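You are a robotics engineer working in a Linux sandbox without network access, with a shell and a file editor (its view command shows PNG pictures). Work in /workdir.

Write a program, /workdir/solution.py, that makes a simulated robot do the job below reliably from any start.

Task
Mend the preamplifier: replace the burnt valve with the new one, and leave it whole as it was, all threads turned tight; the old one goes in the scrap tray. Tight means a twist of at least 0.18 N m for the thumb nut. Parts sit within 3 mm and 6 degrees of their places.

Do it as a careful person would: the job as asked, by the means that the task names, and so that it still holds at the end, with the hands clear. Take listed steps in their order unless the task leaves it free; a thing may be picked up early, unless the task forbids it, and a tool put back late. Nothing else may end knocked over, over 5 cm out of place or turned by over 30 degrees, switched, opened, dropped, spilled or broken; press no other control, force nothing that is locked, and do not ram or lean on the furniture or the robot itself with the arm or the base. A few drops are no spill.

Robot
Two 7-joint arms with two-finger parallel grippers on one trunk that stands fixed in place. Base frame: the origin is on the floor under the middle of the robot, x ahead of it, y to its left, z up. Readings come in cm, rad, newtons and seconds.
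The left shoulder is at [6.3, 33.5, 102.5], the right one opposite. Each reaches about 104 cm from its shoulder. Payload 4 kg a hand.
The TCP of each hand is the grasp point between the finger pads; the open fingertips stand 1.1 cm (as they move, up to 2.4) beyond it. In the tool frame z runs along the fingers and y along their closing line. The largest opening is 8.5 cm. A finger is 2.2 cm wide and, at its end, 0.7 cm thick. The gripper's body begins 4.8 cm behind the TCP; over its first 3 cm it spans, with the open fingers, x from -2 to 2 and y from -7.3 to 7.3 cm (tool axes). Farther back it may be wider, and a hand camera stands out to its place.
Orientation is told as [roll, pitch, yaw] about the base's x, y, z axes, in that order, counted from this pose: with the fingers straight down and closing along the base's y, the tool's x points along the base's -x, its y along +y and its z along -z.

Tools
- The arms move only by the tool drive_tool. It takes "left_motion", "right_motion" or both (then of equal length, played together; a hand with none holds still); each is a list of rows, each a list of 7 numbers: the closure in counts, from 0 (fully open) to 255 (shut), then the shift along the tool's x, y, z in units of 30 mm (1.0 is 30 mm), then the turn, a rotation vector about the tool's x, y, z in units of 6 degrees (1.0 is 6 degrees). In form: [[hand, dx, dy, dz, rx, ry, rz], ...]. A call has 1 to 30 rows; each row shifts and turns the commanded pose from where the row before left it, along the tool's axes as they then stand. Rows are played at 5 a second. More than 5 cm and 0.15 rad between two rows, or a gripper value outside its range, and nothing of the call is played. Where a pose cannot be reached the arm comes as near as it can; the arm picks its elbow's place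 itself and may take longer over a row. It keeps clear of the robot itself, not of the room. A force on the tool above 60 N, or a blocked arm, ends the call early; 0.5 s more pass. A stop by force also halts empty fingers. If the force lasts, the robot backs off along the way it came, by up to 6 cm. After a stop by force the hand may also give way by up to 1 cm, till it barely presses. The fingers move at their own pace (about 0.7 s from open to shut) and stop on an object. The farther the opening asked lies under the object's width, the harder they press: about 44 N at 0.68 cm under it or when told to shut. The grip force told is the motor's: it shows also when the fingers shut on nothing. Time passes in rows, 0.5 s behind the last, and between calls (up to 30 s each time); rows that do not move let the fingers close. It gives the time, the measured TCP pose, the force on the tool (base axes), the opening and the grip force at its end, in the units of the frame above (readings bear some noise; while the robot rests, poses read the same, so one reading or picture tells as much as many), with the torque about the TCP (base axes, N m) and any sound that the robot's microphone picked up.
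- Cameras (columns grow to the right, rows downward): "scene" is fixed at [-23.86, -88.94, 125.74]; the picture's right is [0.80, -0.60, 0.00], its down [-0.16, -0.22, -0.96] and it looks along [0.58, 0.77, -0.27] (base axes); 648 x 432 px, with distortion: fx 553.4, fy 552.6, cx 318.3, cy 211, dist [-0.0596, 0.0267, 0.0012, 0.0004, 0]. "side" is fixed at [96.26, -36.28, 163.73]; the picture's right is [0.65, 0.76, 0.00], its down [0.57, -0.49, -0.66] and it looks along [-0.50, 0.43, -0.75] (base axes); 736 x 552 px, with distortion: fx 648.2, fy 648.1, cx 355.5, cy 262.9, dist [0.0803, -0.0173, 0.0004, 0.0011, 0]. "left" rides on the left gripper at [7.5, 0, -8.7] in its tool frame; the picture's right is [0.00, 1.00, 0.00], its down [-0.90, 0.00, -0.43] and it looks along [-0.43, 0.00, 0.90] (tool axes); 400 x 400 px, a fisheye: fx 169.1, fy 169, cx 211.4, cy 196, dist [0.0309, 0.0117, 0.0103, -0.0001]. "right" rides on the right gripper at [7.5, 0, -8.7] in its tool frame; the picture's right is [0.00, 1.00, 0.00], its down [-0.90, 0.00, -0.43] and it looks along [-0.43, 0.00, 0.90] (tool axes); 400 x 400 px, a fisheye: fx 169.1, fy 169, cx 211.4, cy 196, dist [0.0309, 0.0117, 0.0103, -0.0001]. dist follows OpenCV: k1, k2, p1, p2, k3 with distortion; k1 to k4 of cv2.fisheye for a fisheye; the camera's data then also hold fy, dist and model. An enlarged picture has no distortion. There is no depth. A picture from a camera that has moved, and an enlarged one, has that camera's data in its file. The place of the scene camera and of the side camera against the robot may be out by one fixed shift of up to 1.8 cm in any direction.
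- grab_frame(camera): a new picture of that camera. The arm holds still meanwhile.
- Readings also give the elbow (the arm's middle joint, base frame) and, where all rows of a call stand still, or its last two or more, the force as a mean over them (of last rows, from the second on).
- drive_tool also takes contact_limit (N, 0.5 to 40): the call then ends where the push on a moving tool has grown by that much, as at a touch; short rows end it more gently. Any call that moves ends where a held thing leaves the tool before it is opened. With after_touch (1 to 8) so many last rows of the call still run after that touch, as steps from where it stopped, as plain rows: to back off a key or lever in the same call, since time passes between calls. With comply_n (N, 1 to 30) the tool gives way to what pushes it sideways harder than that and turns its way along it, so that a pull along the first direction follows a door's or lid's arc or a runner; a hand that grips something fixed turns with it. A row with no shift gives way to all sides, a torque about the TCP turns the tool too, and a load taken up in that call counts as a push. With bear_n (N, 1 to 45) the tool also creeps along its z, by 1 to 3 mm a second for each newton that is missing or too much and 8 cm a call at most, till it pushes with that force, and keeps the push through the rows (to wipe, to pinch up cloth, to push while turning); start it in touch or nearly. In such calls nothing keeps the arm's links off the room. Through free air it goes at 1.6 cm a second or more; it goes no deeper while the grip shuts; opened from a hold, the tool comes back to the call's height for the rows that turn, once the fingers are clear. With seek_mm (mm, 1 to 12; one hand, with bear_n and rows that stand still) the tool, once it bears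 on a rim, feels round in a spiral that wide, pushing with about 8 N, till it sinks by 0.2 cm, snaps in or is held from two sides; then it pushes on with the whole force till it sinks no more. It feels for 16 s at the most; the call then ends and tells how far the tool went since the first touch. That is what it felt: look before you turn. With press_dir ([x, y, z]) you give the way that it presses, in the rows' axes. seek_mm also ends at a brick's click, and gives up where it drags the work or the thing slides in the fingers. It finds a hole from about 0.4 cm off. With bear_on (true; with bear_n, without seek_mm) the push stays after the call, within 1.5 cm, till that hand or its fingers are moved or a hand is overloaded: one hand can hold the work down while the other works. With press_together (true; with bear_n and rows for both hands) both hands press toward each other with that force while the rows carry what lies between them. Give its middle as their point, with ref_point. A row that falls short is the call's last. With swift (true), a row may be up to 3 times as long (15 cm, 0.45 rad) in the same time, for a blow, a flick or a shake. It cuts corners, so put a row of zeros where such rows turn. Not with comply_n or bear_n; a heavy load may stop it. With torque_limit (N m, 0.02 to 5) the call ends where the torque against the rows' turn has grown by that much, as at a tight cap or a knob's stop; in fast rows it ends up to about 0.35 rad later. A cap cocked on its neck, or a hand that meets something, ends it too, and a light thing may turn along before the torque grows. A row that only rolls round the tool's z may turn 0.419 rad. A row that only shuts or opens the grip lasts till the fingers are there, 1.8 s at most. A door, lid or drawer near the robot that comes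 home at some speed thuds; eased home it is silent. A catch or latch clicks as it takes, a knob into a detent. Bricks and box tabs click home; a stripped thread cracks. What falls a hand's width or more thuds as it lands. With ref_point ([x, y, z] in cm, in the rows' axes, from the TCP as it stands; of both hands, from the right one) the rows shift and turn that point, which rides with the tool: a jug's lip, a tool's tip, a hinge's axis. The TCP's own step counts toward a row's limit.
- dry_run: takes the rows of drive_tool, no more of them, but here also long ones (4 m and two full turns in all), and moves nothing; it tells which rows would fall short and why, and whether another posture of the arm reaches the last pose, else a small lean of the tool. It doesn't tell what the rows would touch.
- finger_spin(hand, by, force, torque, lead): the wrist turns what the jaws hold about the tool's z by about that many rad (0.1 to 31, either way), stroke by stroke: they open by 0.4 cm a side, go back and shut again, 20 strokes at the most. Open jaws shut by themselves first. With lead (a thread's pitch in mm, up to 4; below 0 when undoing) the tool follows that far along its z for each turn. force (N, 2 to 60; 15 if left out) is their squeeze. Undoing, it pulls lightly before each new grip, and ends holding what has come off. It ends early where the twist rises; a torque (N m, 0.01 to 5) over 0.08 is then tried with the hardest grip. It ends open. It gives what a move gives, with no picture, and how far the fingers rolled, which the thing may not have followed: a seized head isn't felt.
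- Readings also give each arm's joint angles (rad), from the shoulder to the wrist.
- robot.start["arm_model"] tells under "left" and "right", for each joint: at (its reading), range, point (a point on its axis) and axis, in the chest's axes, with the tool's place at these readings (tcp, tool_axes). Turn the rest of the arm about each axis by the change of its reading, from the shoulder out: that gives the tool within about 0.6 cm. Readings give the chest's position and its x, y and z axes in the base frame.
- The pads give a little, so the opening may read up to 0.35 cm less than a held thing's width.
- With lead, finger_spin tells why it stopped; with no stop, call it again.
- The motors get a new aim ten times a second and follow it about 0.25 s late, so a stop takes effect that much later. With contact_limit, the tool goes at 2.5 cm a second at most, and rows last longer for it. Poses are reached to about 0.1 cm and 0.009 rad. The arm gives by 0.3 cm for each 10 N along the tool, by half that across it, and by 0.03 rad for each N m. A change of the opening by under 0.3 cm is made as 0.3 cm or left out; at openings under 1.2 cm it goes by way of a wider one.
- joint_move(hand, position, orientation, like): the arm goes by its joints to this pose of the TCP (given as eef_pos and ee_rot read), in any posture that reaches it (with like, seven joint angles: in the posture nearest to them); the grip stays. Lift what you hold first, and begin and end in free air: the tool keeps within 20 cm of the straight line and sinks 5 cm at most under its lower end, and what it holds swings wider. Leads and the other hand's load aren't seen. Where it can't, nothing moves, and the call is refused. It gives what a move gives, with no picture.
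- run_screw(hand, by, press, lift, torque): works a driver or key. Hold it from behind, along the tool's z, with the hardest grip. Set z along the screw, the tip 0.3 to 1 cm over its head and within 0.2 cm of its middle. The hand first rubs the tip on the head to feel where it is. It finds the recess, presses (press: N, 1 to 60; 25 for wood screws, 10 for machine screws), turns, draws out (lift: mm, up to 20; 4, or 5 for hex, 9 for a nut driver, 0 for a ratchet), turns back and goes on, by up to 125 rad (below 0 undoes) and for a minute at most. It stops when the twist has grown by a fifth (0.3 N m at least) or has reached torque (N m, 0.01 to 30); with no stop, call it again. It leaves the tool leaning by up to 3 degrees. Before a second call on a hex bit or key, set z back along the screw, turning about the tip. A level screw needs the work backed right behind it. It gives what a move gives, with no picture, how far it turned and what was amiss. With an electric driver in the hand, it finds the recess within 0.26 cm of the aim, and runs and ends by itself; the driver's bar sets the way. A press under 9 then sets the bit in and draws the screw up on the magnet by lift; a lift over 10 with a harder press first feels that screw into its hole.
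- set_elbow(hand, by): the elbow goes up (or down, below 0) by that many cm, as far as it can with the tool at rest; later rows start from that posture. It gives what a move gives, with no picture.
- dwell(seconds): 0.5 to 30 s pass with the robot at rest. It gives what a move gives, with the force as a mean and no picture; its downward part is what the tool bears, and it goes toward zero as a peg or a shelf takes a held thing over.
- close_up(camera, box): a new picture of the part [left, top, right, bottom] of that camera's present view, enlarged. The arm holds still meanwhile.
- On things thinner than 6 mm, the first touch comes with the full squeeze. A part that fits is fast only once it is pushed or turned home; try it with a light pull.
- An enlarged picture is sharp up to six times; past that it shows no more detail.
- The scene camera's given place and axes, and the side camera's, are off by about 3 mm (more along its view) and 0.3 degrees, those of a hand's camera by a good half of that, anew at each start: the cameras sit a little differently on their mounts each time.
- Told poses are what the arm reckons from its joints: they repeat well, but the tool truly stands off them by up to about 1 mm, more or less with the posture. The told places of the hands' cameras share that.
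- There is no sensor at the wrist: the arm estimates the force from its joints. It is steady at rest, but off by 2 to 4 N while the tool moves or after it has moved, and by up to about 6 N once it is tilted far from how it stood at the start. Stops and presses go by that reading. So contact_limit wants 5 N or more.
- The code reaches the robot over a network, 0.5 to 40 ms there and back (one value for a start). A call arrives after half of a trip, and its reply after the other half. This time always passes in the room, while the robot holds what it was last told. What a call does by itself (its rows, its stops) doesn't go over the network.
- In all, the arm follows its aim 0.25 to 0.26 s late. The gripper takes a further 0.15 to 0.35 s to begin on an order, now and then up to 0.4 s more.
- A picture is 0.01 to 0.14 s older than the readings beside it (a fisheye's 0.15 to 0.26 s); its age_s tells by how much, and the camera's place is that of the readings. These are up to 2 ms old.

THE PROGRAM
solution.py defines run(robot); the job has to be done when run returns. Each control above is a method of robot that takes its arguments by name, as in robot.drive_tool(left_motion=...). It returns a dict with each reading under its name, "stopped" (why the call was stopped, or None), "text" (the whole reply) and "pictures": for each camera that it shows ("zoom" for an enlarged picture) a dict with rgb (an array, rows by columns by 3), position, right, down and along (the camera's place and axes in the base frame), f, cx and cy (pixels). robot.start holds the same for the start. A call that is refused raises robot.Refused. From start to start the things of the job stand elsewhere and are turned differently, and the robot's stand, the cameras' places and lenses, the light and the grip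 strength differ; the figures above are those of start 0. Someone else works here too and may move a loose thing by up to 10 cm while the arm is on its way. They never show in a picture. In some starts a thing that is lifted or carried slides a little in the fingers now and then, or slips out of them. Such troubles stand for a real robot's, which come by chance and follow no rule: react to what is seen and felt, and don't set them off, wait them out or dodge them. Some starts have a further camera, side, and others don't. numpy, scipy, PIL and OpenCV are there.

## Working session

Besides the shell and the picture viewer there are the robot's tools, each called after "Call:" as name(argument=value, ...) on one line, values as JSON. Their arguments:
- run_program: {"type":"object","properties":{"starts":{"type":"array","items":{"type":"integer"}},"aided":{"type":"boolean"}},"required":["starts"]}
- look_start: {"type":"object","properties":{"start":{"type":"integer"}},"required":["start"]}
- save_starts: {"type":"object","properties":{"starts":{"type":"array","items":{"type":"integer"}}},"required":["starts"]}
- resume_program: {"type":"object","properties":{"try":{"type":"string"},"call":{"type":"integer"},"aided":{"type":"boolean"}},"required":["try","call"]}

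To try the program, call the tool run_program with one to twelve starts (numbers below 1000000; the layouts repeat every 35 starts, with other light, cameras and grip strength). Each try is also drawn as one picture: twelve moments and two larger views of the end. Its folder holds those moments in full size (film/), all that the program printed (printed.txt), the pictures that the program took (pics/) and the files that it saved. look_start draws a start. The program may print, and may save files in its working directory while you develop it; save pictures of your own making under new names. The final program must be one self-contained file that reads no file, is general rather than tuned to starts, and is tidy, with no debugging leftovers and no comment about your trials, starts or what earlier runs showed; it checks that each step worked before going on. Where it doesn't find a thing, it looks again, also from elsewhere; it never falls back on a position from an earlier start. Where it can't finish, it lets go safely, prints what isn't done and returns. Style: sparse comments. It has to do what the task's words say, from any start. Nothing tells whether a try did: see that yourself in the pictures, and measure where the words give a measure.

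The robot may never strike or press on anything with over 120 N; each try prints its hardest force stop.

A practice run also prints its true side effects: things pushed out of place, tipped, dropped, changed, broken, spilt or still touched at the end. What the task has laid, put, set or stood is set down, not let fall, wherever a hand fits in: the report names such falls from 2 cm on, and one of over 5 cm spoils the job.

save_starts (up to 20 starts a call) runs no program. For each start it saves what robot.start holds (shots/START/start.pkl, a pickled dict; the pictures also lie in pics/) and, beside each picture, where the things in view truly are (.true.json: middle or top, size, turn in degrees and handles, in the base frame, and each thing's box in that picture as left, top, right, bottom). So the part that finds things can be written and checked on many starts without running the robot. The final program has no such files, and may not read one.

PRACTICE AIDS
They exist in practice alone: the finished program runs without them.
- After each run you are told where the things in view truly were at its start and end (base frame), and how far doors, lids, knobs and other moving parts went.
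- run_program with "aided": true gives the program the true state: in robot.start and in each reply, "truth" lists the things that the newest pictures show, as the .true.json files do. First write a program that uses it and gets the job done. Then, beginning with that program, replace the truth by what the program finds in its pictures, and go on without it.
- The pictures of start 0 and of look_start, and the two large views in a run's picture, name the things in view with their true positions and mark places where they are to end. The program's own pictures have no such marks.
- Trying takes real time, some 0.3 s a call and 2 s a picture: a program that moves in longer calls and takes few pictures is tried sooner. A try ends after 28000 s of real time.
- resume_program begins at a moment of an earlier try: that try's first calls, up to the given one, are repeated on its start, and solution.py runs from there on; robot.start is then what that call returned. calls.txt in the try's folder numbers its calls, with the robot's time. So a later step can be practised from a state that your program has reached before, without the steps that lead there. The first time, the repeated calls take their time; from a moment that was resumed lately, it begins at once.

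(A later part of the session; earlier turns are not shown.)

```bash
cd /workdir && cat src/40_arm.py src/45_board.py src/50_bench.py
```

```text
def finger_length(width):
    return np.sqrt(5.7 ** 2 - (width / 2 - 0.63) ** 2) - 3.33


def hand_blocks(width):
    """Corners of the pads, the links and the palm in the tool's frame."""
    inner, tip = width / 2, finger_length(width)
    pad = block((-1.15, 1.15), (inner, inner + 0.8), (tip - 3.8, tip))
    link = np.vstack([block((-1.4, 1.4), (inner + 0.6, inner + 1.6), [tip - 2.0]),
                      block((-2.0, 2.0), (min(inner, 1.3), inner + 3.3), [-4.8])])[[0, 4, 1, 5, 2, 6, 3, 7]]
    return [pad, link, pad * (1, -1, 1), link * (1, -1, 1), block((-3.8, 2.0), (-6, 6), (-8, -5.3))]


@functools.cache
def hand_points(width):
    """Points all over the hand, with its camera, its rear box and the wrist."""
    blocks = hand_blocks(width)[:4] + [block((-6.2, 9.3), (-2, 2), (-12, -7.2)), block((4, 8.5), (-4.7, 4.7), (-17, -13.5)),
                                       block((-1.8, 1.8), (-6.4, 6.4), (-8, -5.3))]
    blocks += [block((-r, r), (-r, r), (z - 4, z)) for r, z in ((4.2, -8), (4.8, -14), (5.4, -20), (6, -26))]
    mixes = [np.column_stack([1 - t, t]) for t in (np.linspace(0, 1, n) for n in (9, 4, 3))]
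    return np.vstack([np.einsum('ia,jb,kc,abcd->ijkd', *mixes, b.reshape(2, 2, 2, 3)).reshape(-1, 3) for b in blocks])


class Arm:
    def __init__(self, robot, readings, side):
        self.robot, self.readings, self.side = robot, readings, side
        chest = pose(readings['chest position'], np.transpose(readings['chest axes']))
        model = readings['arm_model'][side]
        self.shoulder = apply(chest, model['point'][1])
        self.signs = np.resize([-np.sign(model['axis'][0][2]), 1], 7)
        self.closure, self.load, self.error, self.calibrated, self.still = 0, None, np.zeros(6), False, True
        self.lens = readings['pictures'][side]
        self.mount = inv(self.pose) @ pose(self.lens['position'], np.transpose([self.lens[k] for k in CAMERA_AXES]))

    def read(self, name):
        return np.array(self.readings[f'{self.side}_{name}'])

    @property
    def pose(self):
        return pose(self.read('eef_pos'), Rotation.from_euler('xyz', self.read('ee_rot')).as_matrix() @ DOWN)

    @property
    def width(self):
        return float(self.read('gripper_width'))

    def call(self, control, **arguments):
        if 'camera' in arguments and not self.still:
            self.call('dwell', seconds=0.5)
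        self.still = control == 'dwell' or 'camera' in arguments
        try:
            reply = getattr(self.robot, control)(**arguments)
        except self.robot.Refused as refusal:
            raise Trouble(f'{control} was refused: {refusal}') from None
        self.readings.update(reply)
        return reply

    def posture(self, T):
        """The wrist's distance from the shoulder and the joint angles, with the elbow straight up."""
        way = apply(T, (0, 0, -HAND_LENGTH)) - self.shoulder
        reach, azimuth = np.linalg.norm(way), np.arctan2(way[1], way[0])
        cosine = (UPPER_ARM ** 2 + reach ** 2 - FOREARM ** 2) / (2 * UPPER_ARM * reach)
        slant = np.arccos(way[2] / reach) - np.arccos(np.clip(cosine, -1, 1))
        upper = np.array([np.sin(slant) * np.cos(azimuth), np.sin(slant) * np.sin(azimuth), np.cos(slant)])
        fore = way - UPPER_ARM * upper
        fore /= np.linalg.norm(fore)
        x, y, z = fore @ T[:3, :3]
        bend = np.arccos(np.clip(upper @ fore, -1, 1))
        return reach, self.signs * (-azimuth, slant, 0, bend, 0, np.arccos(z), np.arctan2(-y, x))

    def strain(self, T):
        reach, q = self.posture(T)
        if reach > 73.0 or abs(q[6]) > 2.7 or q[5] > 1.95 or q[3] > 2.45:
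            return np.inf
        return 0.15 * max(reach - 68, 0) ** 2 + max(abs(q[6]) - 1.6, 0) + 10 * max(0.3 - q[1], 0)

    def within_reach(self, T, reach=69.0):
        way = apply(T, (0, 0, -HAND_LENGTH)) - self.shoulder
        excess = 1 - np.sqrt(max(reach ** 2 - way[2] ** 2, 0)) / np.hypot(*way[:2])
        return shift(*(-max(excess, 0) * way[:2])) @ T

    def outward(self, point):
        way = point - self.shoulder
        return np.arctan2(way[1], way[0])

    def rows(self, T, step):
        """Rows of a straight move that rolls the last joint the way it can go."""
        here = self.pose
        D = here[:3, :3].T @ T[:3, :3]
        roll = yaw_of(D)
        if abs(roll) > 0.3:
            needed = self.signs[6] * (self.posture(T)[1][6] - self.read('joint angles')[6])
            roll += 2 * np.pi * round((needed - roll) / (2 * np.pi))
        swing, way = turn_of(D @ turn(-UP * roll)), (T - here)[:3, 3]
        n = int(max(1, np.ceil(np.linalg.norm(way) / step), np.ceil((abs(roll) + np.linalg.norm(swing)) / 0.14)))
        axes = [here[:3, :3] @ turn(swing * i / n) @ turn(UP * roll * i / n) for i in range(n + 1)]
        return [[*(way @ a / n / 3), *np.degrees(turn_of(a.T @ b)) / 6] for a, b in zip(axes, axes[1:])]

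    def drive(self, rows, **options):
        rows = [[self.closure, *map(float, row)] for row in rows]
        for first in range(0, len(rows), 30):
            reply = self.call('drive_tool', **{f'{self.side}_motion': rows[first:first + 30]}, **options)
            if self.load and self.width < 0.6 * self.load.size[1]:
                raise Dropped(f'the {self.load.name} left the fingers')
            if reply['stopped']:
                break
        return reply

    def at(self, T, distance=0.4, angle=0.04):
        return all(np.less(gap(self.pose, T), (distance, angle)))

    def go(self, T, step=None):
        for _ in range(2):
            if not self.at(T, 0.03, 0.003):
                stopped = self.drive(self.rows(T, step or (2.0 if self.load else 3.5)))['stopped']
                if stopped:
                    raise Trouble(stopped)
            if self.at(T):
                return
        raise Trouble(f'the {self.side} hand falls short')

    def settle(self, T):
        """Work the play out of the last millimetre."""
        for _ in range(4):
            if self.at(T, 0.04, 0.004):
                break
            self.drive([0.6 * np.array(row) for row in self.rows(T, 1.0)])

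    def feel(self, T, step=0.2, limit=6.0):
        """Move toward T; tells whether a touch ended the move."""
        return bool(self.drive(self.rows(T, step), contact_limit=limit)['stopped'])

    def ease(self, T):
        """Go to T where something might be in the way."""
        for _ in range(3):
            before = self.pose
            if not self.feel(T, 0.5, 8.0) or self.at(T, 0.15):
                return self.go(T)
            if self.at(before):
                break
        raise Trouble(f'something is in the way of the {self.side} hand')

    def swing(self, T):
        """Go to T by the joints, into the plain posture."""
        self.call('joint_move', hand=self.side, position=T[:3, 3].tolist(), like=self.posture(T)[1].tolist(),
                  orientation=Rotation.from_matrix(T[:3, :3] @ DOWN).as_euler('xyz').tolist())

    def jaws(self, width):
        self.closure = int(np.clip(255 * (1 - width / FULL_OPENING), 0, 255))
        self.drive([[0] * 6])

    def view(self, picture, of_load=False):
        blocks = hand_blocks(self.width)
        if self.load and not of_load:
            blocks.append(apply(self.load.in_hand, self.load.corners))
        return View(picture, self.error, [apply(self.pose, corners) for corners in blocks])

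    def look(self, camera=None):
        picture = self.call('grab_frame', camera=camera or self.side)['pictures'][camera or self.side]
        return View(picture) if camera else self.view(picture)

    def close_up(self, outline, T, margin=1.0, of_load=False):
        """An enlarged picture of an outline at T, with a margin in cm."""
        camera = self.pose @ self.mount
        whole = View({**self.lens, 'position': camera[:3, 3], **dict(zip(CAMERA_AXES, camera[:3, :3].T))})
        points = apply(T, outline(apply(inv(T), whole.eye))[:, 0])
        pixels = whole.project(points[:, None] + apply(pose(R=T[:3, :3]), margin * block((-1, 1), (-1, 1), [0])))
        size = self.lens['rgb'].shape[0]
        low, high = np.clip([pixels.min((0, 1)), pixels.max((0, 1))], 0, size)
        half = np.clip((high - low).max() / 2, size / 12, 0.38 * size)
        middle = np.clip((low + high) / 2, half, size - half)
        box = np.round([*(middle - half), *(middle + half)]).astype(int).tolist()
        return self.view(self.call('close_up', camera=self.side, box=box)['pictures']['zoom'], of_load)


def board_guesses(views):
    """Poses of the amplifier's frame at which the pictures show a blue mat with a gap in its middle."""
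    xs, ys = np.arange(-20.0, 120), np.arange(-110.0, 110)
    grid = plane(np.eye(4), np.arange(-45.0, 46), np.arange(-45.0, 46))
    guesses = []
    for height in range(68, 88, 3):
        blue, red, seen = np.zeros((3, len(ys), len(xs)), np.float32)
        for view in views:
            rgb, visible = view.colours(plane(np.eye(4), xs, ys, height))
            visible &= rgb.max(-1) > 12
            blue, red, seen = blue + blueness(rgb) * visible, red + redness(rgb) * visible, seen + visible
        blue, red = blue / (seen + 0.3), red / (seen + 0.3)
        for yaw in np.radians(np.arange(-180, 180, 4)):
            u, v, _ = np.moveaxis(apply(inv(shift(y=BOARD_Y)) @ yawed(-yaw), grid), -1, 0)
            inside = np.minimum(33 - abs(u), 9 - abs(v))
            mat = 1.0 * ((inside > 0) & (abs(u) > 13)) - 0.8 * ((inside < -1) & (inside > -5)) - 0.5 * (
                (abs(u) < 10) & (abs(v) < 6))
            tray = 1.0 * ((inside > 0) & (u > 18))
            score = sum(cv2.filter2D(image, -1, kernel, borderType=cv2.BORDER_CONSTANT)
                        for image, kernel in ((blue, mat), (red, tray)))
            score *= np.add.outer(ys * np.cos(yaw), -xs * np.sin(yaw)) > 0
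            row, column = np.unravel_index(score.argmax(), score.shape)
            guesses.append((score.max(), shift(xs[column], ys[row], height) @ yawed(yaw)))
    return [T for _, T in sorted(guesses, key=lambda guess: -guess[0])[:3]]


class Part:
    """A loose part. `rise` is the TCP's height over its top in the grip, `home` its place in the amplifier."""

    def __init__(self, name, outline, size, rise=0.0, home=None, spots=()):
        self.name, self.outline, self.size, self.rise, self.home, self.spots = name, outline, size, rise, home, spots
        self.round = size[0] == size[1]
        self.opening = min(size[1] + (1.8 if size[1] < 5 else 3), FULL_OPENING)
        self.corners = block((-size[0] / 2, size[0] / 2), (-size[1] / 2, size[1] / 2), (-size[2], 0))
        self.seated, self.pose, self.in_hand = home is not None, None, None


class Bench:
    """What stands where, and the looking that keeps this up to date."""

    def __init__(self, robot):
        readings = dict(robot.start)
        self.arms = [Arm(robot, readings, side) for side in ('left', 'right')]
        self.arm = self.amp = self.board = None
        nut_spots = ((-19.5, 1), (-28.5, 1), (25, 7.5), (31, 7.5), (17, -4))
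        self.nuts = [Part(f'{side} nut', nut_outline, (2.6, 2.6, 1.6), 1.1, shift(x, 0, NUT_TOP), nut_spots)
                     for side, x in (('left', -STUD_X), ('right', STUD_X))]
        self.cage = Part('cage', cage_outline, (21, 5.6, 8.95), -0.35, shift(z=CAGE_TOP), ((-24, -4.3), (-24, 7)))
        self.bar = Part('clamp bar', bar_outline, (19, 3.4, 0.8), 1.7, shift(z=BAR_TOP), ((-24, 7.4), (-24, 5.4), (-24, -5)))
        self.valves = [Part('valve', valve_outline, (2.8, 2.8, 7.8), -1.6, shift(x, 0, VALVE_TOP)) for x in SOCKET_X]
        self.new = Part('new valve', valve_outline, (2.8, 2.8, 7.8), -1.6)
        self.tray = Part('tray', tray_outline, (11.5, 8.5, 3.0))
        self.parts = [*self.nuts, self.cage, self.bar, *self.valves, self.new, self.tray]

    def place_amplifier(self, T):
        self.amp = T
        for part in self.parts:
            if part.seated:
                part.pose = T @ part.home

    def stud(self, nut):
        return self.amp @ shift(nut.home[0, 3], 0, STUD_TOP)

    def amplifier_outline(self):
        boxes = [((-10.3, 5, 4), (-2.2, 9.4, 9.2)), ((1.6, 5.8, 4), (4.4, 8.6, 9)), ((6.1, 5.8, 4), (8.9, 8.6, 9)),
                 ((-8.8, -1.5, 4), (8.8, 1.5, VALVE_TOP))]
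        pieces = [moved(nut_outline, nut.home) if nut.seated else moved(stud_outline, inv(self.amp) @ self.stud(nut))
                  for nut in self.nuts]
        for cover in [part for part in (self.cage, self.bar) if part.seated][:1]:
            pieces.append(moved(cover.outline, cover.home))
            boxes.append(apply(cover.home, cover.corners)[[0, -1]] + ((-0.2,), (0.2,)))
        return joined(behind(chassis_outline, boxes), *pieces)

    def obstacles(self, but):
        """Upright boxes, each as the pose of its top and its half sizes; beside the board, room is left for others."""
        boxes = [(self.amp @ shift(x, y, z), half) for x, y, z, *half in (
            (0, 2.5, DECK_TOP, 12, 7.5), (5.25, -5.6, 3, 3.2, 0.7), (-6.25, 7.2, 9.3, 4.1, 2.2), (5.25, 7.2, 9, 3.7, 1.5),
            (-STUD_X, 0, STUD_TOP, 0.6, 0.6), (STUD_X, 0, STUD_TOP, 0.6, 0.6))]
        boxes += [(self.board @ shift(x, y, z), half) for x, y, z, *half in (
            (17.5, 6.4, 1.4, 2, 2), (0, 33.5, 7, 80, 20), (-56.5, 12, 30, 20, 20))]
        boxes += [(self.tray.pose @ shift(s * x, s * y), half)
                  for x, y, *half in ((5.6, 0, 0.15, 4.25), (0, 4.1, 5.75, 0.15)) for s in (-1, 1)]
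        for part in self.parts:
            if part not in (but, self.tray):
                corners = apply(inv(level(part.pose)) @ part.pose, part.corners)
                low, high = corners.min(0), corners.max(0)
                boxes.append((level(part.pose) @ shift(*(low + high)[:2] / 2, high[2]), (high - low)[:2] / 2))
        return np.array([inv(T) for T, _ in boxes]), np.array([(*half, 0) for _, half in boxes])

    @staticmethod
    def clearance(points, obstacles):
        frames, halves = obstacles
        local = points @ frames[:, :3, :3].transpose(0, 2, 1) + frames[:, None, :3, 3]
        local[..., :2] = abs(local[..., :2])
        return (local - halves[:, None]).max(2).min()

    def raised(self, T, part=None, grip=None):
        """T, lifted till the hand and its load pass over everything on the board."""
        points = hand_points(3.0)
        part = part or (self.arm and self.arm.load)
        if part:
            points = np.vstack([points, apply(part.in_hand if grip is None else inv(grip), part.corners)])
        return lifted(T, max(0, self.amp[2, 3] + NUT_TOP + 1.6 - apply(T, points)[:, 2].min()))

    def overhead(self, T):
        return self.arm.within_reach(lifted(T, self.amp[2, 3] + 37 - T[2, 3]))

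    def rest_pose(self, arm):
        place = arm.shoulder + (44, 6 * np.sign(arm.shoulder[1]), 13)
        return pose(place) @ hand(-np.sign(arm.shoulder[1]))

    def retire(self):
        if self.arm:
            self.arm.go(self.raised(self.arm.pose))
            self.arm.go(self.overhead(self.arm.pose))
            self.arm.swing(self.rest_pose(self.arm))
            self.arm = None

    def travel(self, arm, T):
        """Take a hand to T by way of the free air over the board."""
        if arm is not self.arm:
            self.retire()
            self.arm = arm
            arm.go(self.overhead(T))
        if np.hypot(*(T - arm.pose)[:2, 3]) > 1.5 or gap(T, arm.pose)[1] > 0.12:
            arm.go(self.raised(arm.pose))
            arm.go(self.raised(T))
        (arm.go if self.raised(T)[2, 3] < T[2, 3] + 0.5 else arm.ease)(T)

    def viewpoint(self, arm, point, height, turned=0.0, lean=0.0):
        return arm.within_reach(pose(point + UP * height) @ hand(arm.outward(point) + turned, lean))

    def nearest_arm(self, point):
        return min(self.arms, key=lambda arm: np.linalg.norm(point - arm.shoulder))

    def find_amplifier(self):
        """Find the board in whole pictures, then the amplifier from near by."""
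        views = [arm.look() for arm in self.arms] + [self.arms[0].look('scene')]
        for arm in self.arms:
            arm.swing(self.rest_pose(arm))
        self.arm = None
        for guess in board_guesses(views):
            self.place_amplifier(guess)
            arm = self.nearest_arm(guess[:3, 3])
            self.travel(arm, self.viewpoint(arm, guess[:3, 3], 29, np.sign(-arm.shoulder[1])))
            if self.fit_amplifier((3, 3, 2, 0, 0, 0.1)):
                return
        raise Trouble('the amplifier was not found')

    def fit_amplifier(self, span):
        outline = self.amplifier_outline()
        view = self.arm.close_up(outline, self.amp, span[0])
        T, share = matches([view], outline, self.amp, span)[0]
        if share > 0.55:
            self.place_amplifier(T)
        return share > 0.55

    def sight_amplifier(self):
        if not (self.fit_amplifier((1, 1, 0.1, 0, 0, 0.03)) or self.fit_amplifier((11, 11, 0.1, 0, 0, 0.5))):
            raise Trouble('the amplifier is not in sight')

    def calibrate(self, arm):
        """Work out how the hand's camera sits on its mount, from the nuts as seen from several sides."""
        seen = []
        for turned, lean, height in ((-2.1, 0, 22), (-0.7, 0.35, 22), (0, 0, 27), (0.7, -0.35, 22), (2.1, 0, 22)):
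            self.travel(arm, self.viewpoint(arm, self.amp[:3, 3], height, turned, lean))
            for k, nut in enumerate(self.nuts):
                view = arm.close_up(nut_outline, nut.pose)
                T, share = matches([view], nut_outline, nut.pose, (0.8, 0.8, 0.3, 0, 0, 0))[0]
                if share > 0.5:
                    seen.append((view.picture, k, view.project(T[:3, 3])))

        def misses(x):
            places = x[6:].reshape(2, 3)
            angles = [(View(picture, x[:6]).project(places[k]) - pixel) / picture['f'] for picture, k, pixel in seen]
            return np.r_[np.ravel(angles) / 0.0015, x[:3] / 0.15, x[3:6] / 0.0025]

        fit = least_squares(misses, np.r_[np.zeros(6), [nut.pose[:3, 3] for nut in self.nuts][0],
                                          self.nuts[1].pose[:3, 3]], loss='soft_l1', x_scale='jac')
        left, right = fit.x[6:].reshape(2, 3)
        if len(seen) < 6 or np.median(abs(fit.fun)) > 1.5 or abs(np.linalg.norm(right - left) - 2 * STUD_X) > 0.25:
            self.sight_amplifier()
            raise Trouble('the nuts were not seen well')
        arm.error, arm.calibrated = fit.x[:6], True
        self.place_amplifier(pose((left + right) / 2 - NUT_TOP * UP) @ yawed(np.arctan2(*(right - left)[1::-1])))

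    def survey(self):
        if not (self.arm and self.fit_amplifier((3, 3, 2, 0, 0, 0.1))):
            self.find_amplifier()
        middle = self.amp[:3, 3]
        for arm in sorted(self.arms, key=lambda arm: arm is not self.arm):
            if not arm.calibrated and np.hypot(*(middle - arm.shoulder)[:2]) < 84:
                self.calibrate(arm)
        self.board = self.amp
        self.new.pose, self.tray.pose = self.board @ shift(17.5, 6.4, 7.9), self.board @ shift(27.2, -1.6, 3.0)

    def sight(self, part, reach=1.0):
        """Look for a part near its last place; tells whether it was seen."""
        span = (reach, reach, 0.05, 0, 0, 0 if part.round else reach / 10)
        view = self.arm.close_up(part.outline, part.pose, reach + 0.3)
        T, share = matches([view], part.outline, part.pose, span)[0]
        if share > 0.55:
            part.pose = T
        return share > 0.55

    def hunt(self, part):
        """Search for a part that is not where it was."""
        raise Trouble(f'the {part.name} was not found')

    def sight_load(self):
        """Measure how the load sits in the fingers, which may have let it slide."""
        arm, part = self.arm, self.arm.load
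        outline = moved(part.outline, part.in_hand)
        view = arm.close_up(outline, arm.pose, 0.8, of_load=True)
        T, share = matches([view], outline, arm.pose, (1, 0, 1, 0, 0.2, 0), (0.3, 0.03, 0.3, 0.004, 0.1, 0.004))[0]
        if share > 0.45:
            part.in_hand = inv(arm.pose) @ T @ part.in_hand

    def sight_target(self, outline, T):
        """The exact place of a stud or a socket."""
        view = self.arm.close_up(outline, T, 0.5)
        found, share = matches([view], outline, T, (0.2, 0.2, 0, 0, 0, 0), (0.15, 0.15, 0.01, 0, 0, 0))[0]
        return found if share > 0.5 else T

    def find_burnt_valve(self):
        """The burnt valve's top is milky; a sound one's is a mirror and full of contrast."""
        arm = self.nearest_arm(self.amp[:3, 3])
        for turned in (1.0, -1.0, 0.0):
            self.travel(arm, self.viewpoint(arm, self.amp[:3, 3], 21, turned * np.sign(-arm.shoulder[1])))
            self.sight_amplifier()
            view = arm.close_up(lambda eye: rectangle(12, 3, VALVE_TOP), self.amp)
            contrasts = []
            for valve in self.valves:
                disc = plane(valve.pose, *[np.linspace(-0.7, 0.7, 25)] * 2, -1.4)
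                low, high = np.percentile(view.colours(disc)[0].sum(-1) + 10, (15, 85))
                contrasts.append(np.log(high / low))
            first, second, _ = np.argsort(contrasts)
            if contrasts[first] < 0.65 * contrasts[second]:
                self.burnt = self.valves[first]
                self.burnt.name, self.new.home = 'burnt valve', self.burnt.home
                return
        raise Trouble('no valve looks burnt')
```

```bash
cd /workdir && cat src/60_job.py; cat dev/hook.py; cat build.sh; cat dev/lib.py
```

```text
class Job(Bench):
    def grips(self, part):
        """Ways to hold a part: its pose, the tool's pose in its frame, and a cost."""
        leans = (0,) if part in self.nuts else (0, 0.1, -0.1, 0.2, -0.2, 0.3, -0.3, 0.4)
        for lean in leans:
            rise = part.rise + (1.1 * abs(np.sin(lean)) - 2.3 * (1 - np.cos(lean)) if part is self.bar else 0)
            for angle in HEADINGS if part.round else (0, np.pi):
                if part.round:
                    start = pose(part.pose[:3, 3]) @ yawed(yaw_of(self.amp) + angle)
                    yield start, shift(z=rise) @ hand(0, lean), 15 * abs(lean)
                else:
                    yield part.pose, shift(z=rise) @ hand(angle, lean), 15 * abs(lean)

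    def cost(self, arm, part, T, grip, obstacles):
        tool = T @ grip
        strain = arm.strain(tool) + arm.strain(self.raised(tool, part, grip))
        if strain == np.inf:
            return strain
        points = apply(tool, hand_points(part.opening))
        room = self.clearance(points, obstacles)
        if room < 0.1 or points[:, 2].min() < self.amp[2, 3]:
            return np.inf
        return strain + 3 * max(1.2 - room, 0)

    def best_place(self, arm, part, start, grip, places):
        obstacles = self.obstacles(part)
        return min([(np.inf, None)] + [(extra + self.cost(arm, part, T, grip, obstacles), T) for T, extra in places(start)],
                   key=lambda option: option[0])

    def plan(self, part, places):
        """The arm and the grip that serve best both where the part is and where it is to go."""
        obstacles, best = self.obstacles(part), (np.inf,)
        options = [(extra + (arm is not self.arm) + self.cost(arm, part, start, grip, obstacles), arm, start, grip)
                   for arm in self.arms if arm.calibrated for start, grip, extra in self.grips(part)]
        for cost, arm, start, grip in sorted(options, key=lambda option: option[0])[:40]:
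            if cost < best[0]:
                cost += self.best_place(arm, part, start, grip, places)[0]
                best = min(best, (cost, arm, start, grip), key=lambda option: option[0])
        if best[0] == np.inf:
            raise Trouble(f'no hand can get at the {part.name}')
        return best[1:]

    def parking(self, part):
        """Free places on the mat."""
        obstacles, found = self.obstacles(part), []
        for rank, spot in enumerate(part.spots):
            T = self.board @ shift(*spot, part.size[2])
            footprint = plane(T, *(np.linspace(-s / 2, s / 2, 15) for s in part.size[:2]), -part.size[2])
            if self.clearance(footprint.reshape(-1, 3), obstacles) > 0.5:
                found += [(T @ yawed(angle), 0.5 * rank) for angle in (HEADINGS if part.round else [0])]
        return lambda start: found

    def homing(self, part):
        def places(start):
            home = self.amp @ part.home
            if part in self.nuts:
                return [(home @ yawed(angle), 0) for angle in HEADINGS]
            if part.round:
                return [(pose(home[:3, 3]) @ yawed(yaw_of(start) + angle), 6 * (angle > 0)) for angle in HEADINGS]
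            return [(home, 0)]
        return places

    def scrapping(self, start):
        """Poses of a valve that leans far over, with its pins on the tray's floor."""
        floor = self.tray.pose @ shift(z=-2.6)
        return [(floor @ yawed(angle) @ shift(3.3, 0, 0.8 * np.sin(lean)) @ pitched(-lean) @ shift(z=7.8),
                 20 * (0.87 - lean) + 2 * abs(np.sin(angle)))
                for lean in (0.87, 0.75, 0.6, 0.45) for angle in np.add.outer((0, np.pi), (0, 0.3, -0.3, 0.6, -0.6)).flat]

    def reach_for(self, part, places):
        """Put open fingers round a part, looking at it on the way."""
        for _ in range(5):
            arm, part.pose, grip = self.plan(part, places)
            hover = lifted(part.pose @ grip, max(3.2 - part.rise, 2.5))
            for height in dict.fromkeys((self.raised(hover)[2, 3] + 2, hover[2, 3])):
                before, T = part.pose, part.pose @ grip
                self.travel(arm, lifted(T, height - T[2, 3]))
                if abs(arm.width - part.opening) > 0.3:
                    arm.jaws(part.opening)
                if not self.sight(part):
                    self.hunt(part)
                    break
                if gap(before, part.pose)[0] > 0.7:
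                    break
            else:
                T = part.pose @ grip
                arm.go(lifted(T, arm.pose[2, 3] - T[2, 3]))
                arm.ease(T)
                arm.settle(T)
                return arm
        raise Trouble(f'the {part.name} does not stay in place')

    def grasp(self, arm, part):
        arm.jaws(0)
        if abs(arm.width - part.size[1] + 0.1) > 0.35:
            raise Trouble(f'the fingers missed the {part.name}')
        part.in_hand = inv(arm.pose) @ part.pose
        part.in_hand[1, 3] = 0
        arm.load, part.seated = part, False

    def take(self, part, places):
        if not (self.arm and self.arm.load):
            arm = self.reach_for(part, places)
            self.grasp(arm, part)
            arm.go(lifted(arm.pose, 3.0), step=0.4)
        self.arm.go(self.raised(self.arm.pose))

    def bring(self, part, places):
        """Carry the load over the best of its places, and give that place."""
        arm = self.arm
        cost, goal = self.best_place(arm, part, arm.pose @ part.in_hand, inv(part.in_hand), places)
        if cost == np.inf:
            raise Trouble(f'there is no place for the {part.name}')
        self.travel(arm, self.raised(goal @ inv(part.in_hand)))
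        self.sight_load()
        return goal

    def height_over(self, goal):
        return (self.arm.pose @ self.arm.load.in_hand - goal)[2, 3]

    def touch_down(self, goal, leeway):
        """Lower the load till it bears; tells whether it came within `leeway` of its goal."""
        arm = self.arm
        T = lifted(goal @ inv(arm.load.in_hand), -0.7)
        for _ in range(2):
            arm.feel(T)
            if self.height_over(goal) < leeway:
                return True
        return False

    def let_go(self, opening=None):
        arm, part = self.arm, self.arm.load
        part.pose, arm.load = arm.pose @ part.in_hand, None
        arm.jaws(opening or part.opening)

    def rise(self):
        self.arm.go(self.raised(self.arm.pose))

    def set_down(self, part, places):
        goal = self.bring(part, places)
        self.travel(self.arm, lifted(goal @ inv(part.in_hand), 1.5))
        if not self.touch_down(goal, 0.5):
            raise Trouble(f'something lies under the {part.name}')
        self.let_go()
        part.pose = lifted(level(part.pose), (goal - part.pose)[2, 3])
        self.rise()

    def insert(self, part, goal, entry, leeway):
        """Lower the load into its place from `entry` above it, and feel for the hole if it meets a rim."""
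        arm = self.arm
        for attempt in range(3):
            self.travel(arm, lifted(goal @ inv(part.in_hand), entry))
            self.sight_load()
            above = lifted(goal @ inv(part.in_hand), entry)
            arm.go(above)
            arm.settle(above)
            if self.touch_down(goal, leeway):
                return
            if attempt:
                arm.drive([[0] * 6] * 5, bear_n=8, seek_mm=4, press_dir=(-UP @ arm.pose[:3, :3]).tolist())
                if self.touch_down(goal, leeway):
                    return
            arm.go(lifted(arm.pose, entry - self.height_over(goal)))
        raise Trouble(f'the {part.name} does not go into its place')

    def look_past_load(self, goal, aside):
        """Look at the amplifier with the load held beside its place."""
        T = self.raised(goal @ inv(self.arm.load.in_hand))
        self.travel(self.arm, self.arm.within_reach(shift(*aside) @ T, 72))
        self.sight_amplifier()

    def remove_nut(self, nut):
        if nut.seated:
            arm = self.reach_for(nut, self.parking(nut))
            for _ in range(6):
                if 'come off' in (arm.call('finger_spin', hand=arm.side, by=-31, force=25, lead=-1.0)['stopped'] or ''):
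                    break
            else:
                raise Trouble(f'the {nut.name} does not come off')
            nut.pose = level(arm.pose @ hand(0)) @ shift(z=-nut.rise)
            self.grasp(arm, nut)
            arm.go(lifted(arm.pose, 1.5), step=0.4)
        self.put_aside(nut)

    def put_aside(self, part):
        self.take(part, self.parking(part))
        self.set_down(part, self.parking(part))

    def scrap_valve(self):
        valve = self.burnt
        self.take(valve, self.scrapping)
        arm = self.arm
        self.travel(arm, arm.within_reach(self.raised(pose(self.tray.pose[:3, 3], arm.pose[:3, :3]))
                                          @ shift(x=-5)))
        if not self.sight(self.tray, 2.0):
            self.hunt(self.tray)
        goal = self.bring(valve, self.scrapping)
        self.travel(arm, lifted(goal @ inv(valve.in_hand), 1.5))
        if not self.touch_down(goal, 0.8):
            raise Trouble('the burnt valve does not reach the floor of the tray')
        self.let_go()
        arm.go(arm.pose @ shift(z=-4), step=1.0)
        self.rise()
        valve.pose = self.tray.pose @ shift(3.9, 0, -1.0) @ pitched(np.pi / 2)

    def plug_valve(self):
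        valve, places = self.new, self.homing(self.new)
        self.take(valve, places)
        arm = self.arm
        goal = self.bring(valve, places)
        self.look_past_load(goal, -6 * goal[:3, 0])
        socket = self.sight_target(socket_outline, self.amp @ valve.home @ shift(z=SOCKET_TOP - VALVE_TOP))
        goal = pose(socket[:3, 3] + UP * (VALVE_TOP - SOCKET_TOP), goal[:3, :3])
        self.insert(valve, goal, 2.0, 0.75)
        reply = arm.drive([[0] * 6] * 10, bear_n=28, press_dir=(-UP @ arm.pose[:3, :3]).tolist())
        if 'snap' not in str(reply.get('heard')) and not arm.feel(lifted(arm.pose, 1.5), limit=8.0):
            raise Trouble('the new valve is not fast in its socket')
        self.let_go()
        self.seat(valve)

    def seat(self, part):
        self.rise()
        part.seated, part.pose = True, self.amp @ part.home

    def refit(self, part):
        places = self.homing(part)
        self.take(part, places)
        self.look_past_load(self.amp @ part.home, -9 * self.amp[:3, 1])
        left, right = (self.sight_target(stud_outline, self.stud(nut))[:3, 3] for nut in self.nuts)
        self.place_amplifier(shift(*(left + right)[:2] / 2, self.amp[2, 3]) @ yawed(np.arctan2(*(right - left)[1::-1])))
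        goal = self.bring(part, places)
        self.insert(part, goal, STUD_TOP - part.home[2, 3] + 1.4, 0.4)
        self.let_go()
        self.seat(part)

    def fasten(self, nut):
        places = self.homing(nut)
        self.take(nut, places)
        arm = self.arm
        goal = self.bring(nut, places)
        self.look_past_load(goal, -5 * goal[:3, 0])
        stud = self.sight_target(stud_outline, self.stud(nut))
        goal = pose(stud[:3, 3] + UP * (NUT_TOP - STUD_TOP), goal[:3, :3])
        self.insert(nut, goal, 2.2, 1.0)
        self.let_go()
        T = goal @ shift(z=0.6 + nut.rise) @ hand(0)
        arm.go(T)
        arm.settle(T)
        for _ in range(6):
            stopped = arm.call('finger_spin', hand=arm.side, by=31, force=20, lead=1.0, torque=0.5)['stopped']
            if stopped:
                break
        else:
            raise Trouble(f'the {nut.name} does not get tight')
        arm.jaws(nut.opening)
        self.seat(nut)

    def recover(self, trouble):
        arm = self.arm
        if arm:
            if isinstance(trouble, Dropped):
                self.let_go()
            elif not arm.load:
                arm.jaws(max(arm.width, 4.6))
            self.rise()

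    def persist(self, step, *arguments):
        for attempts_left in range(4, -1, -1):
            try:
                return step(*arguments)
            except Trouble as trouble:
                print(f'Trouble: {trouble}.')
                self.recover(trouble)
                if not attempts_left:
                    raise

    def steps(self):
        yield 'find the amplifier', self.survey
        for nut in self.nuts:
            yield f'take off the {nut.name}', self.remove_nut, nut
        for part in (self.cage, self.bar):
            yield f'take off the {part.name}', self.put_aside, part
        yield 'find the burnt valve', self.find_burnt_valve
        yield 'put the burnt valve in the tray', self.scrap_valve
        yield 'plug in the new valve', self.plug_valve
        for part in (self.bar, self.cage):
            yield f'put back the {part.name}', self.refit, part
        for nut in self.nuts:
            yield f'screw on the {nut.name}', self.fasten, nut


def run(robot):
    job = Job(robot)
    steps = list(job.steps())
    try:
        while steps:
            job.persist(*steps[0][1:])
            print(f'Done: {steps.pop(0)[0]}.')
    except Trouble:
        print('Not done:', '; '.join(step[0] for step in steps))
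    job.retire()


# ---- development only ----
import pickle as _pk, os as _os, traceback as _tb, time as _time
_REPLAY = None
_log, _sheet, _G = [], [], {'truth': None, 'n': 0, 'job': None}
def _show(T): return '%s y%.2f t%.1f,%.1f' % (np.round(T[:3, 3], 2).tolist(), np.degrees(yaw_of(T)), *np.degrees(T[:2, 2]))
def _pack(r):
    r = dict(r)
    if r.get('pictures'): r['pictures'] = {k: {**p, 'rgb': cv2.imencode('.png', p['rgb'])[1]} for k, p in r['pictures'].items()}
    return r
def _unpack(r):
    r = dict(r)
    if r.get('pictures'): r['pictures'] = {k: {**p, 'rgb': cv2.imdecode(p['rgb'], 1)} for k, p in r['pictures'].items()}
    return r
class _Rec:
    def __init__(s, robot):
        s.robot, s.Refused, s.old = robot, robot.Refused, []
        s.start = robot.start
        if _REPLAY:
            s.old = _pk.load(open(_REPLAY[0], 'rb'))[:_REPLAY[1] + 1]; s.start = _unpack(s.old[0][2])
        _log.append(('start', {}, _pack(s.start))); _G['truth'] = s.start.get('truth')
    def __getattr__(s, name):
        def call(**k):
            n = _G['n'] = len(_log)
            if n < len(s.old):
                if s.old[n][0] != name: print('!! replay differs', n, name, s.old[n][0])
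                r = _unpack(s.old[n][2])
            else:
                r = getattr(s.robot, name)(**k)
            _log.append((name, k, _pack(r)))
            if r.get('truth'): _G['truth'] = r['truth']
            h = k.get('hand') or ('left' if 'left_motion' in k else 'right' if 'right_motion' in k else None)
            if h:
                o = {a: b for a, b in k.items() if a in ('contact_limit', 'bear_n', 'seek_mm', 'by')}
                print('   #%d %s %s n%d %s p%s w%.2f F%s q%s' % (n, h[0], name[:5], len(k.get(h + '_motion', [])), o or '', r[h + '_eef_pos'], r[h + '_gripper_width'], r[h + '_force'], np.round(r[h + '_joint angles'], 1).tolist()),
                      *['%s=%s' % (a, r[a]) for a in ('stopped', 'heard', 'fingers rolled') if r.get(a)])
            return r
        return call
_matches = matches
def matches(views, outline, T, span, slack=None, count=4):
    m = _matches(views, outline, T, span, slack, count)
    import sys
    who = sys._getframe(1).f_code.co_name; F, share = m[0]; v = views[0]
    job = _G['job']; P = F @ job.arm.load.in_hand if who == 'sight_load' else F
    near = ''
    ts = [t for t in (_G['truth'] or []) if 'foot_top_z' in t]
    if who in ('fit_amplifier', 'sight_target'):
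        ts = [t for t in ts if t['name'] == 'preamplifier chassis']
        if ts:
            A = shift(*ts[0]['centre'][:2], ts[0]['foot_top_z'][0]) @ yawed(np.radians(ts[0]['yaw'])) @ shift(y=-1.9)
            near = 'inA ' + _show(inv(A) @ P)
    elif ts:
        t = min(ts, key=lambda t: np.linalg.norm(np.r_[t['centre'][:2], t['foot_top_z'][1]] - P[:3, 3]))
        near = '%s err%s tilt%s' % (t['name'], np.round(P[:3, 3] - np.r_[t['centre'][:2], t['foot_top_z'][1]], 2).tolist(), t['tilt'])
    print('  fit #%d %s %s share %s moved %s | %s' % (_G['n'], who, _show(P), [round(float(s), 2) for _, s in m[:3]], _show(inv(T) @ F), near))
    im = v.rgb[..., ::-1].copy(); mk = v.mask(); im[mk < .5] = im[mk < .5] // 2 + np.uint8((60, 0, 60))
    for p in trace(v, outline, F)[0]:
        if np.abs(p).max() < 5000: cv2.circle(im, (int(p[0] * 16), int(p[1] * 16)), 12, (0, 255, 0), -1, cv2.LINE_AA, 4)
    cv2.putText(im, '%d %s %.2f' % (_G['n'], who, share), (3, 16), 0, .6, (0, 255, 255), 1)
    cv2.imwrite('fit_%04d.jpg' % _G['n'], im, [cv2.IMWRITE_JPEG_QUALITY, 92])
    _sheet.append(dict(n=_G['n'], who=who, error=job.arm.error if job.arm else None, cover=v.cover, T=T, F=F, P=P, share=share, span=span, slack=slack,
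                       load=job.arm and job.arm.load and job.arm.load.name, in_hand=job.arm and job.arm.load and job.arm.load.in_hand, tool=job.arm and job.arm.pose))
    return m
_init = Bench.__init__
def _i(self, robot): _G['job'] = self; _init(self, robot)
Bench.__init__ = _i
_cal = Bench.calibrate
def _c(self, arm): _cal(self, arm); print('  CAL', arm.side, np.round(arm.error[:3], 3), np.round(arm.error[3:], 4), _show(self.amp))
Bench.calibrate = _c
_run = run
def run(robot):
    t = _time.time(); rec = _Rec(robot)
    try: _run(rec)
    except Exception: print(_tb.format_exc())
    _pk.dump(_log, open('log.pkl', 'wb')); _pk.dump(_sheet, open('fits.pkl', 'wb'))
    print('\n' * 40, 'calls', len(_log), 'real', round(_time.time() - t))
#!/bin/bash
# build.sh            -> dev build;  build.sh final -> clean build;  build.sh RUN CALL -> dev build that replays a log
cd /workdir
if [ "$1" = final ]; then cat src/*.py > solution.py
else cat src/*.py dev/hook.py > solution.py
  [ -n "$2" ] && sed -i "s#^_REPLAY = None#_REPLAY = ('/workdir/runs/$1/log.pkl', $2)#" solution.py
fi
python -m py_compile solution.py && wc -l solution.py
import pickle,sys,glob,time
for _f in sorted(glob.glob('/workdir/src/*.py')): exec(compile(open(_f).read(),_f,'exec'))
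def overlay(view,outline,T,label='',size=500):
    s=size/view.rgb.shape[1]
    im=cv2.resize(view.rgb[...,::-1],None,fx=s,fy=s,interpolation=cv2.INTER_CUBIC)
    m=cv2.resize(view.mask(),im.shape[1::-1])
    im[(m>.2)&(m<.8)]=(255,0,255)
    if outline is not None:
        for p in (trace(view,outline,T)[0]+.5)*s-.5:
            if np.abs(p).max()<5000: cv2.circle(im,(int(p[0]*16),int(p[1]*16)),16,(0,255,0),-1,cv2.LINE_AA,4)
    cv2.putText(im,label,(3,14),0,.5,(0,255,255),1)
    out=np.zeros((size,size,3),np.uint8); out[:im.shape[0]]=im[:size]
    return out
def sheet(ims,cols=3,name='v/m.png'):
    ims=list(ims)
    while len(ims)%cols: ims.append(ims[0]*0)
    cv2.imwrite(name,np.vstack([np.hstack(ims[i:i+cols]) for i in range(0,len(ims),cols)]))
def show(T): return '%s yaw %.2f tilt %.2f,%.2f'%(np.round(T[:3,3],3),np.degrees(yaw_of(T)),*np.degrees(T[:2,2]))
def unpack(p): return {**p,'rgb':cv2.imdecode(p['rgb'],1)}
class Run:
    def __init__(s,name):
        s.log=pickle.load(open(f'/workdir/runs/{name}/log.pkl','rb')); s.fits=pickle.load(open(f'/workdir/runs/{name}/fits.pkl','rb')); s.by={f['n']:f for f in s.fits}
    def view(s,n,error=None):
        f=s.by[n]; p=list(s.log[n][2]['pictures'].values())[0]
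        return View(unpack(p),f['error'] if error is None else error,f['cover'])
    def truth(s,n,name): return [t for t in s.log[n][2].get('truth') or [] if t['name']==name and 'centre' in t]
def score(v,edges,T,blur=1.0):
    px,nr,_=trace(v,lambda e:edges,T)
    return np.log1p(v.edge_strength(px[None],nr[None,:,::-1]*(1,-1),blur)/.03).mean()
def peaks(xs,ys,k=3):
    ys=np.array(ys); i=[j for j in range(1,len(ys)-1) if ys[j]>ys[j-1] and ys[j]>=ys[j+1]]; i.sort(key=lambda j:-ys[j])
    return ' '.join('%.2f(%.1f)'%(xs[j],ys[j]) for j in i[:k])
```

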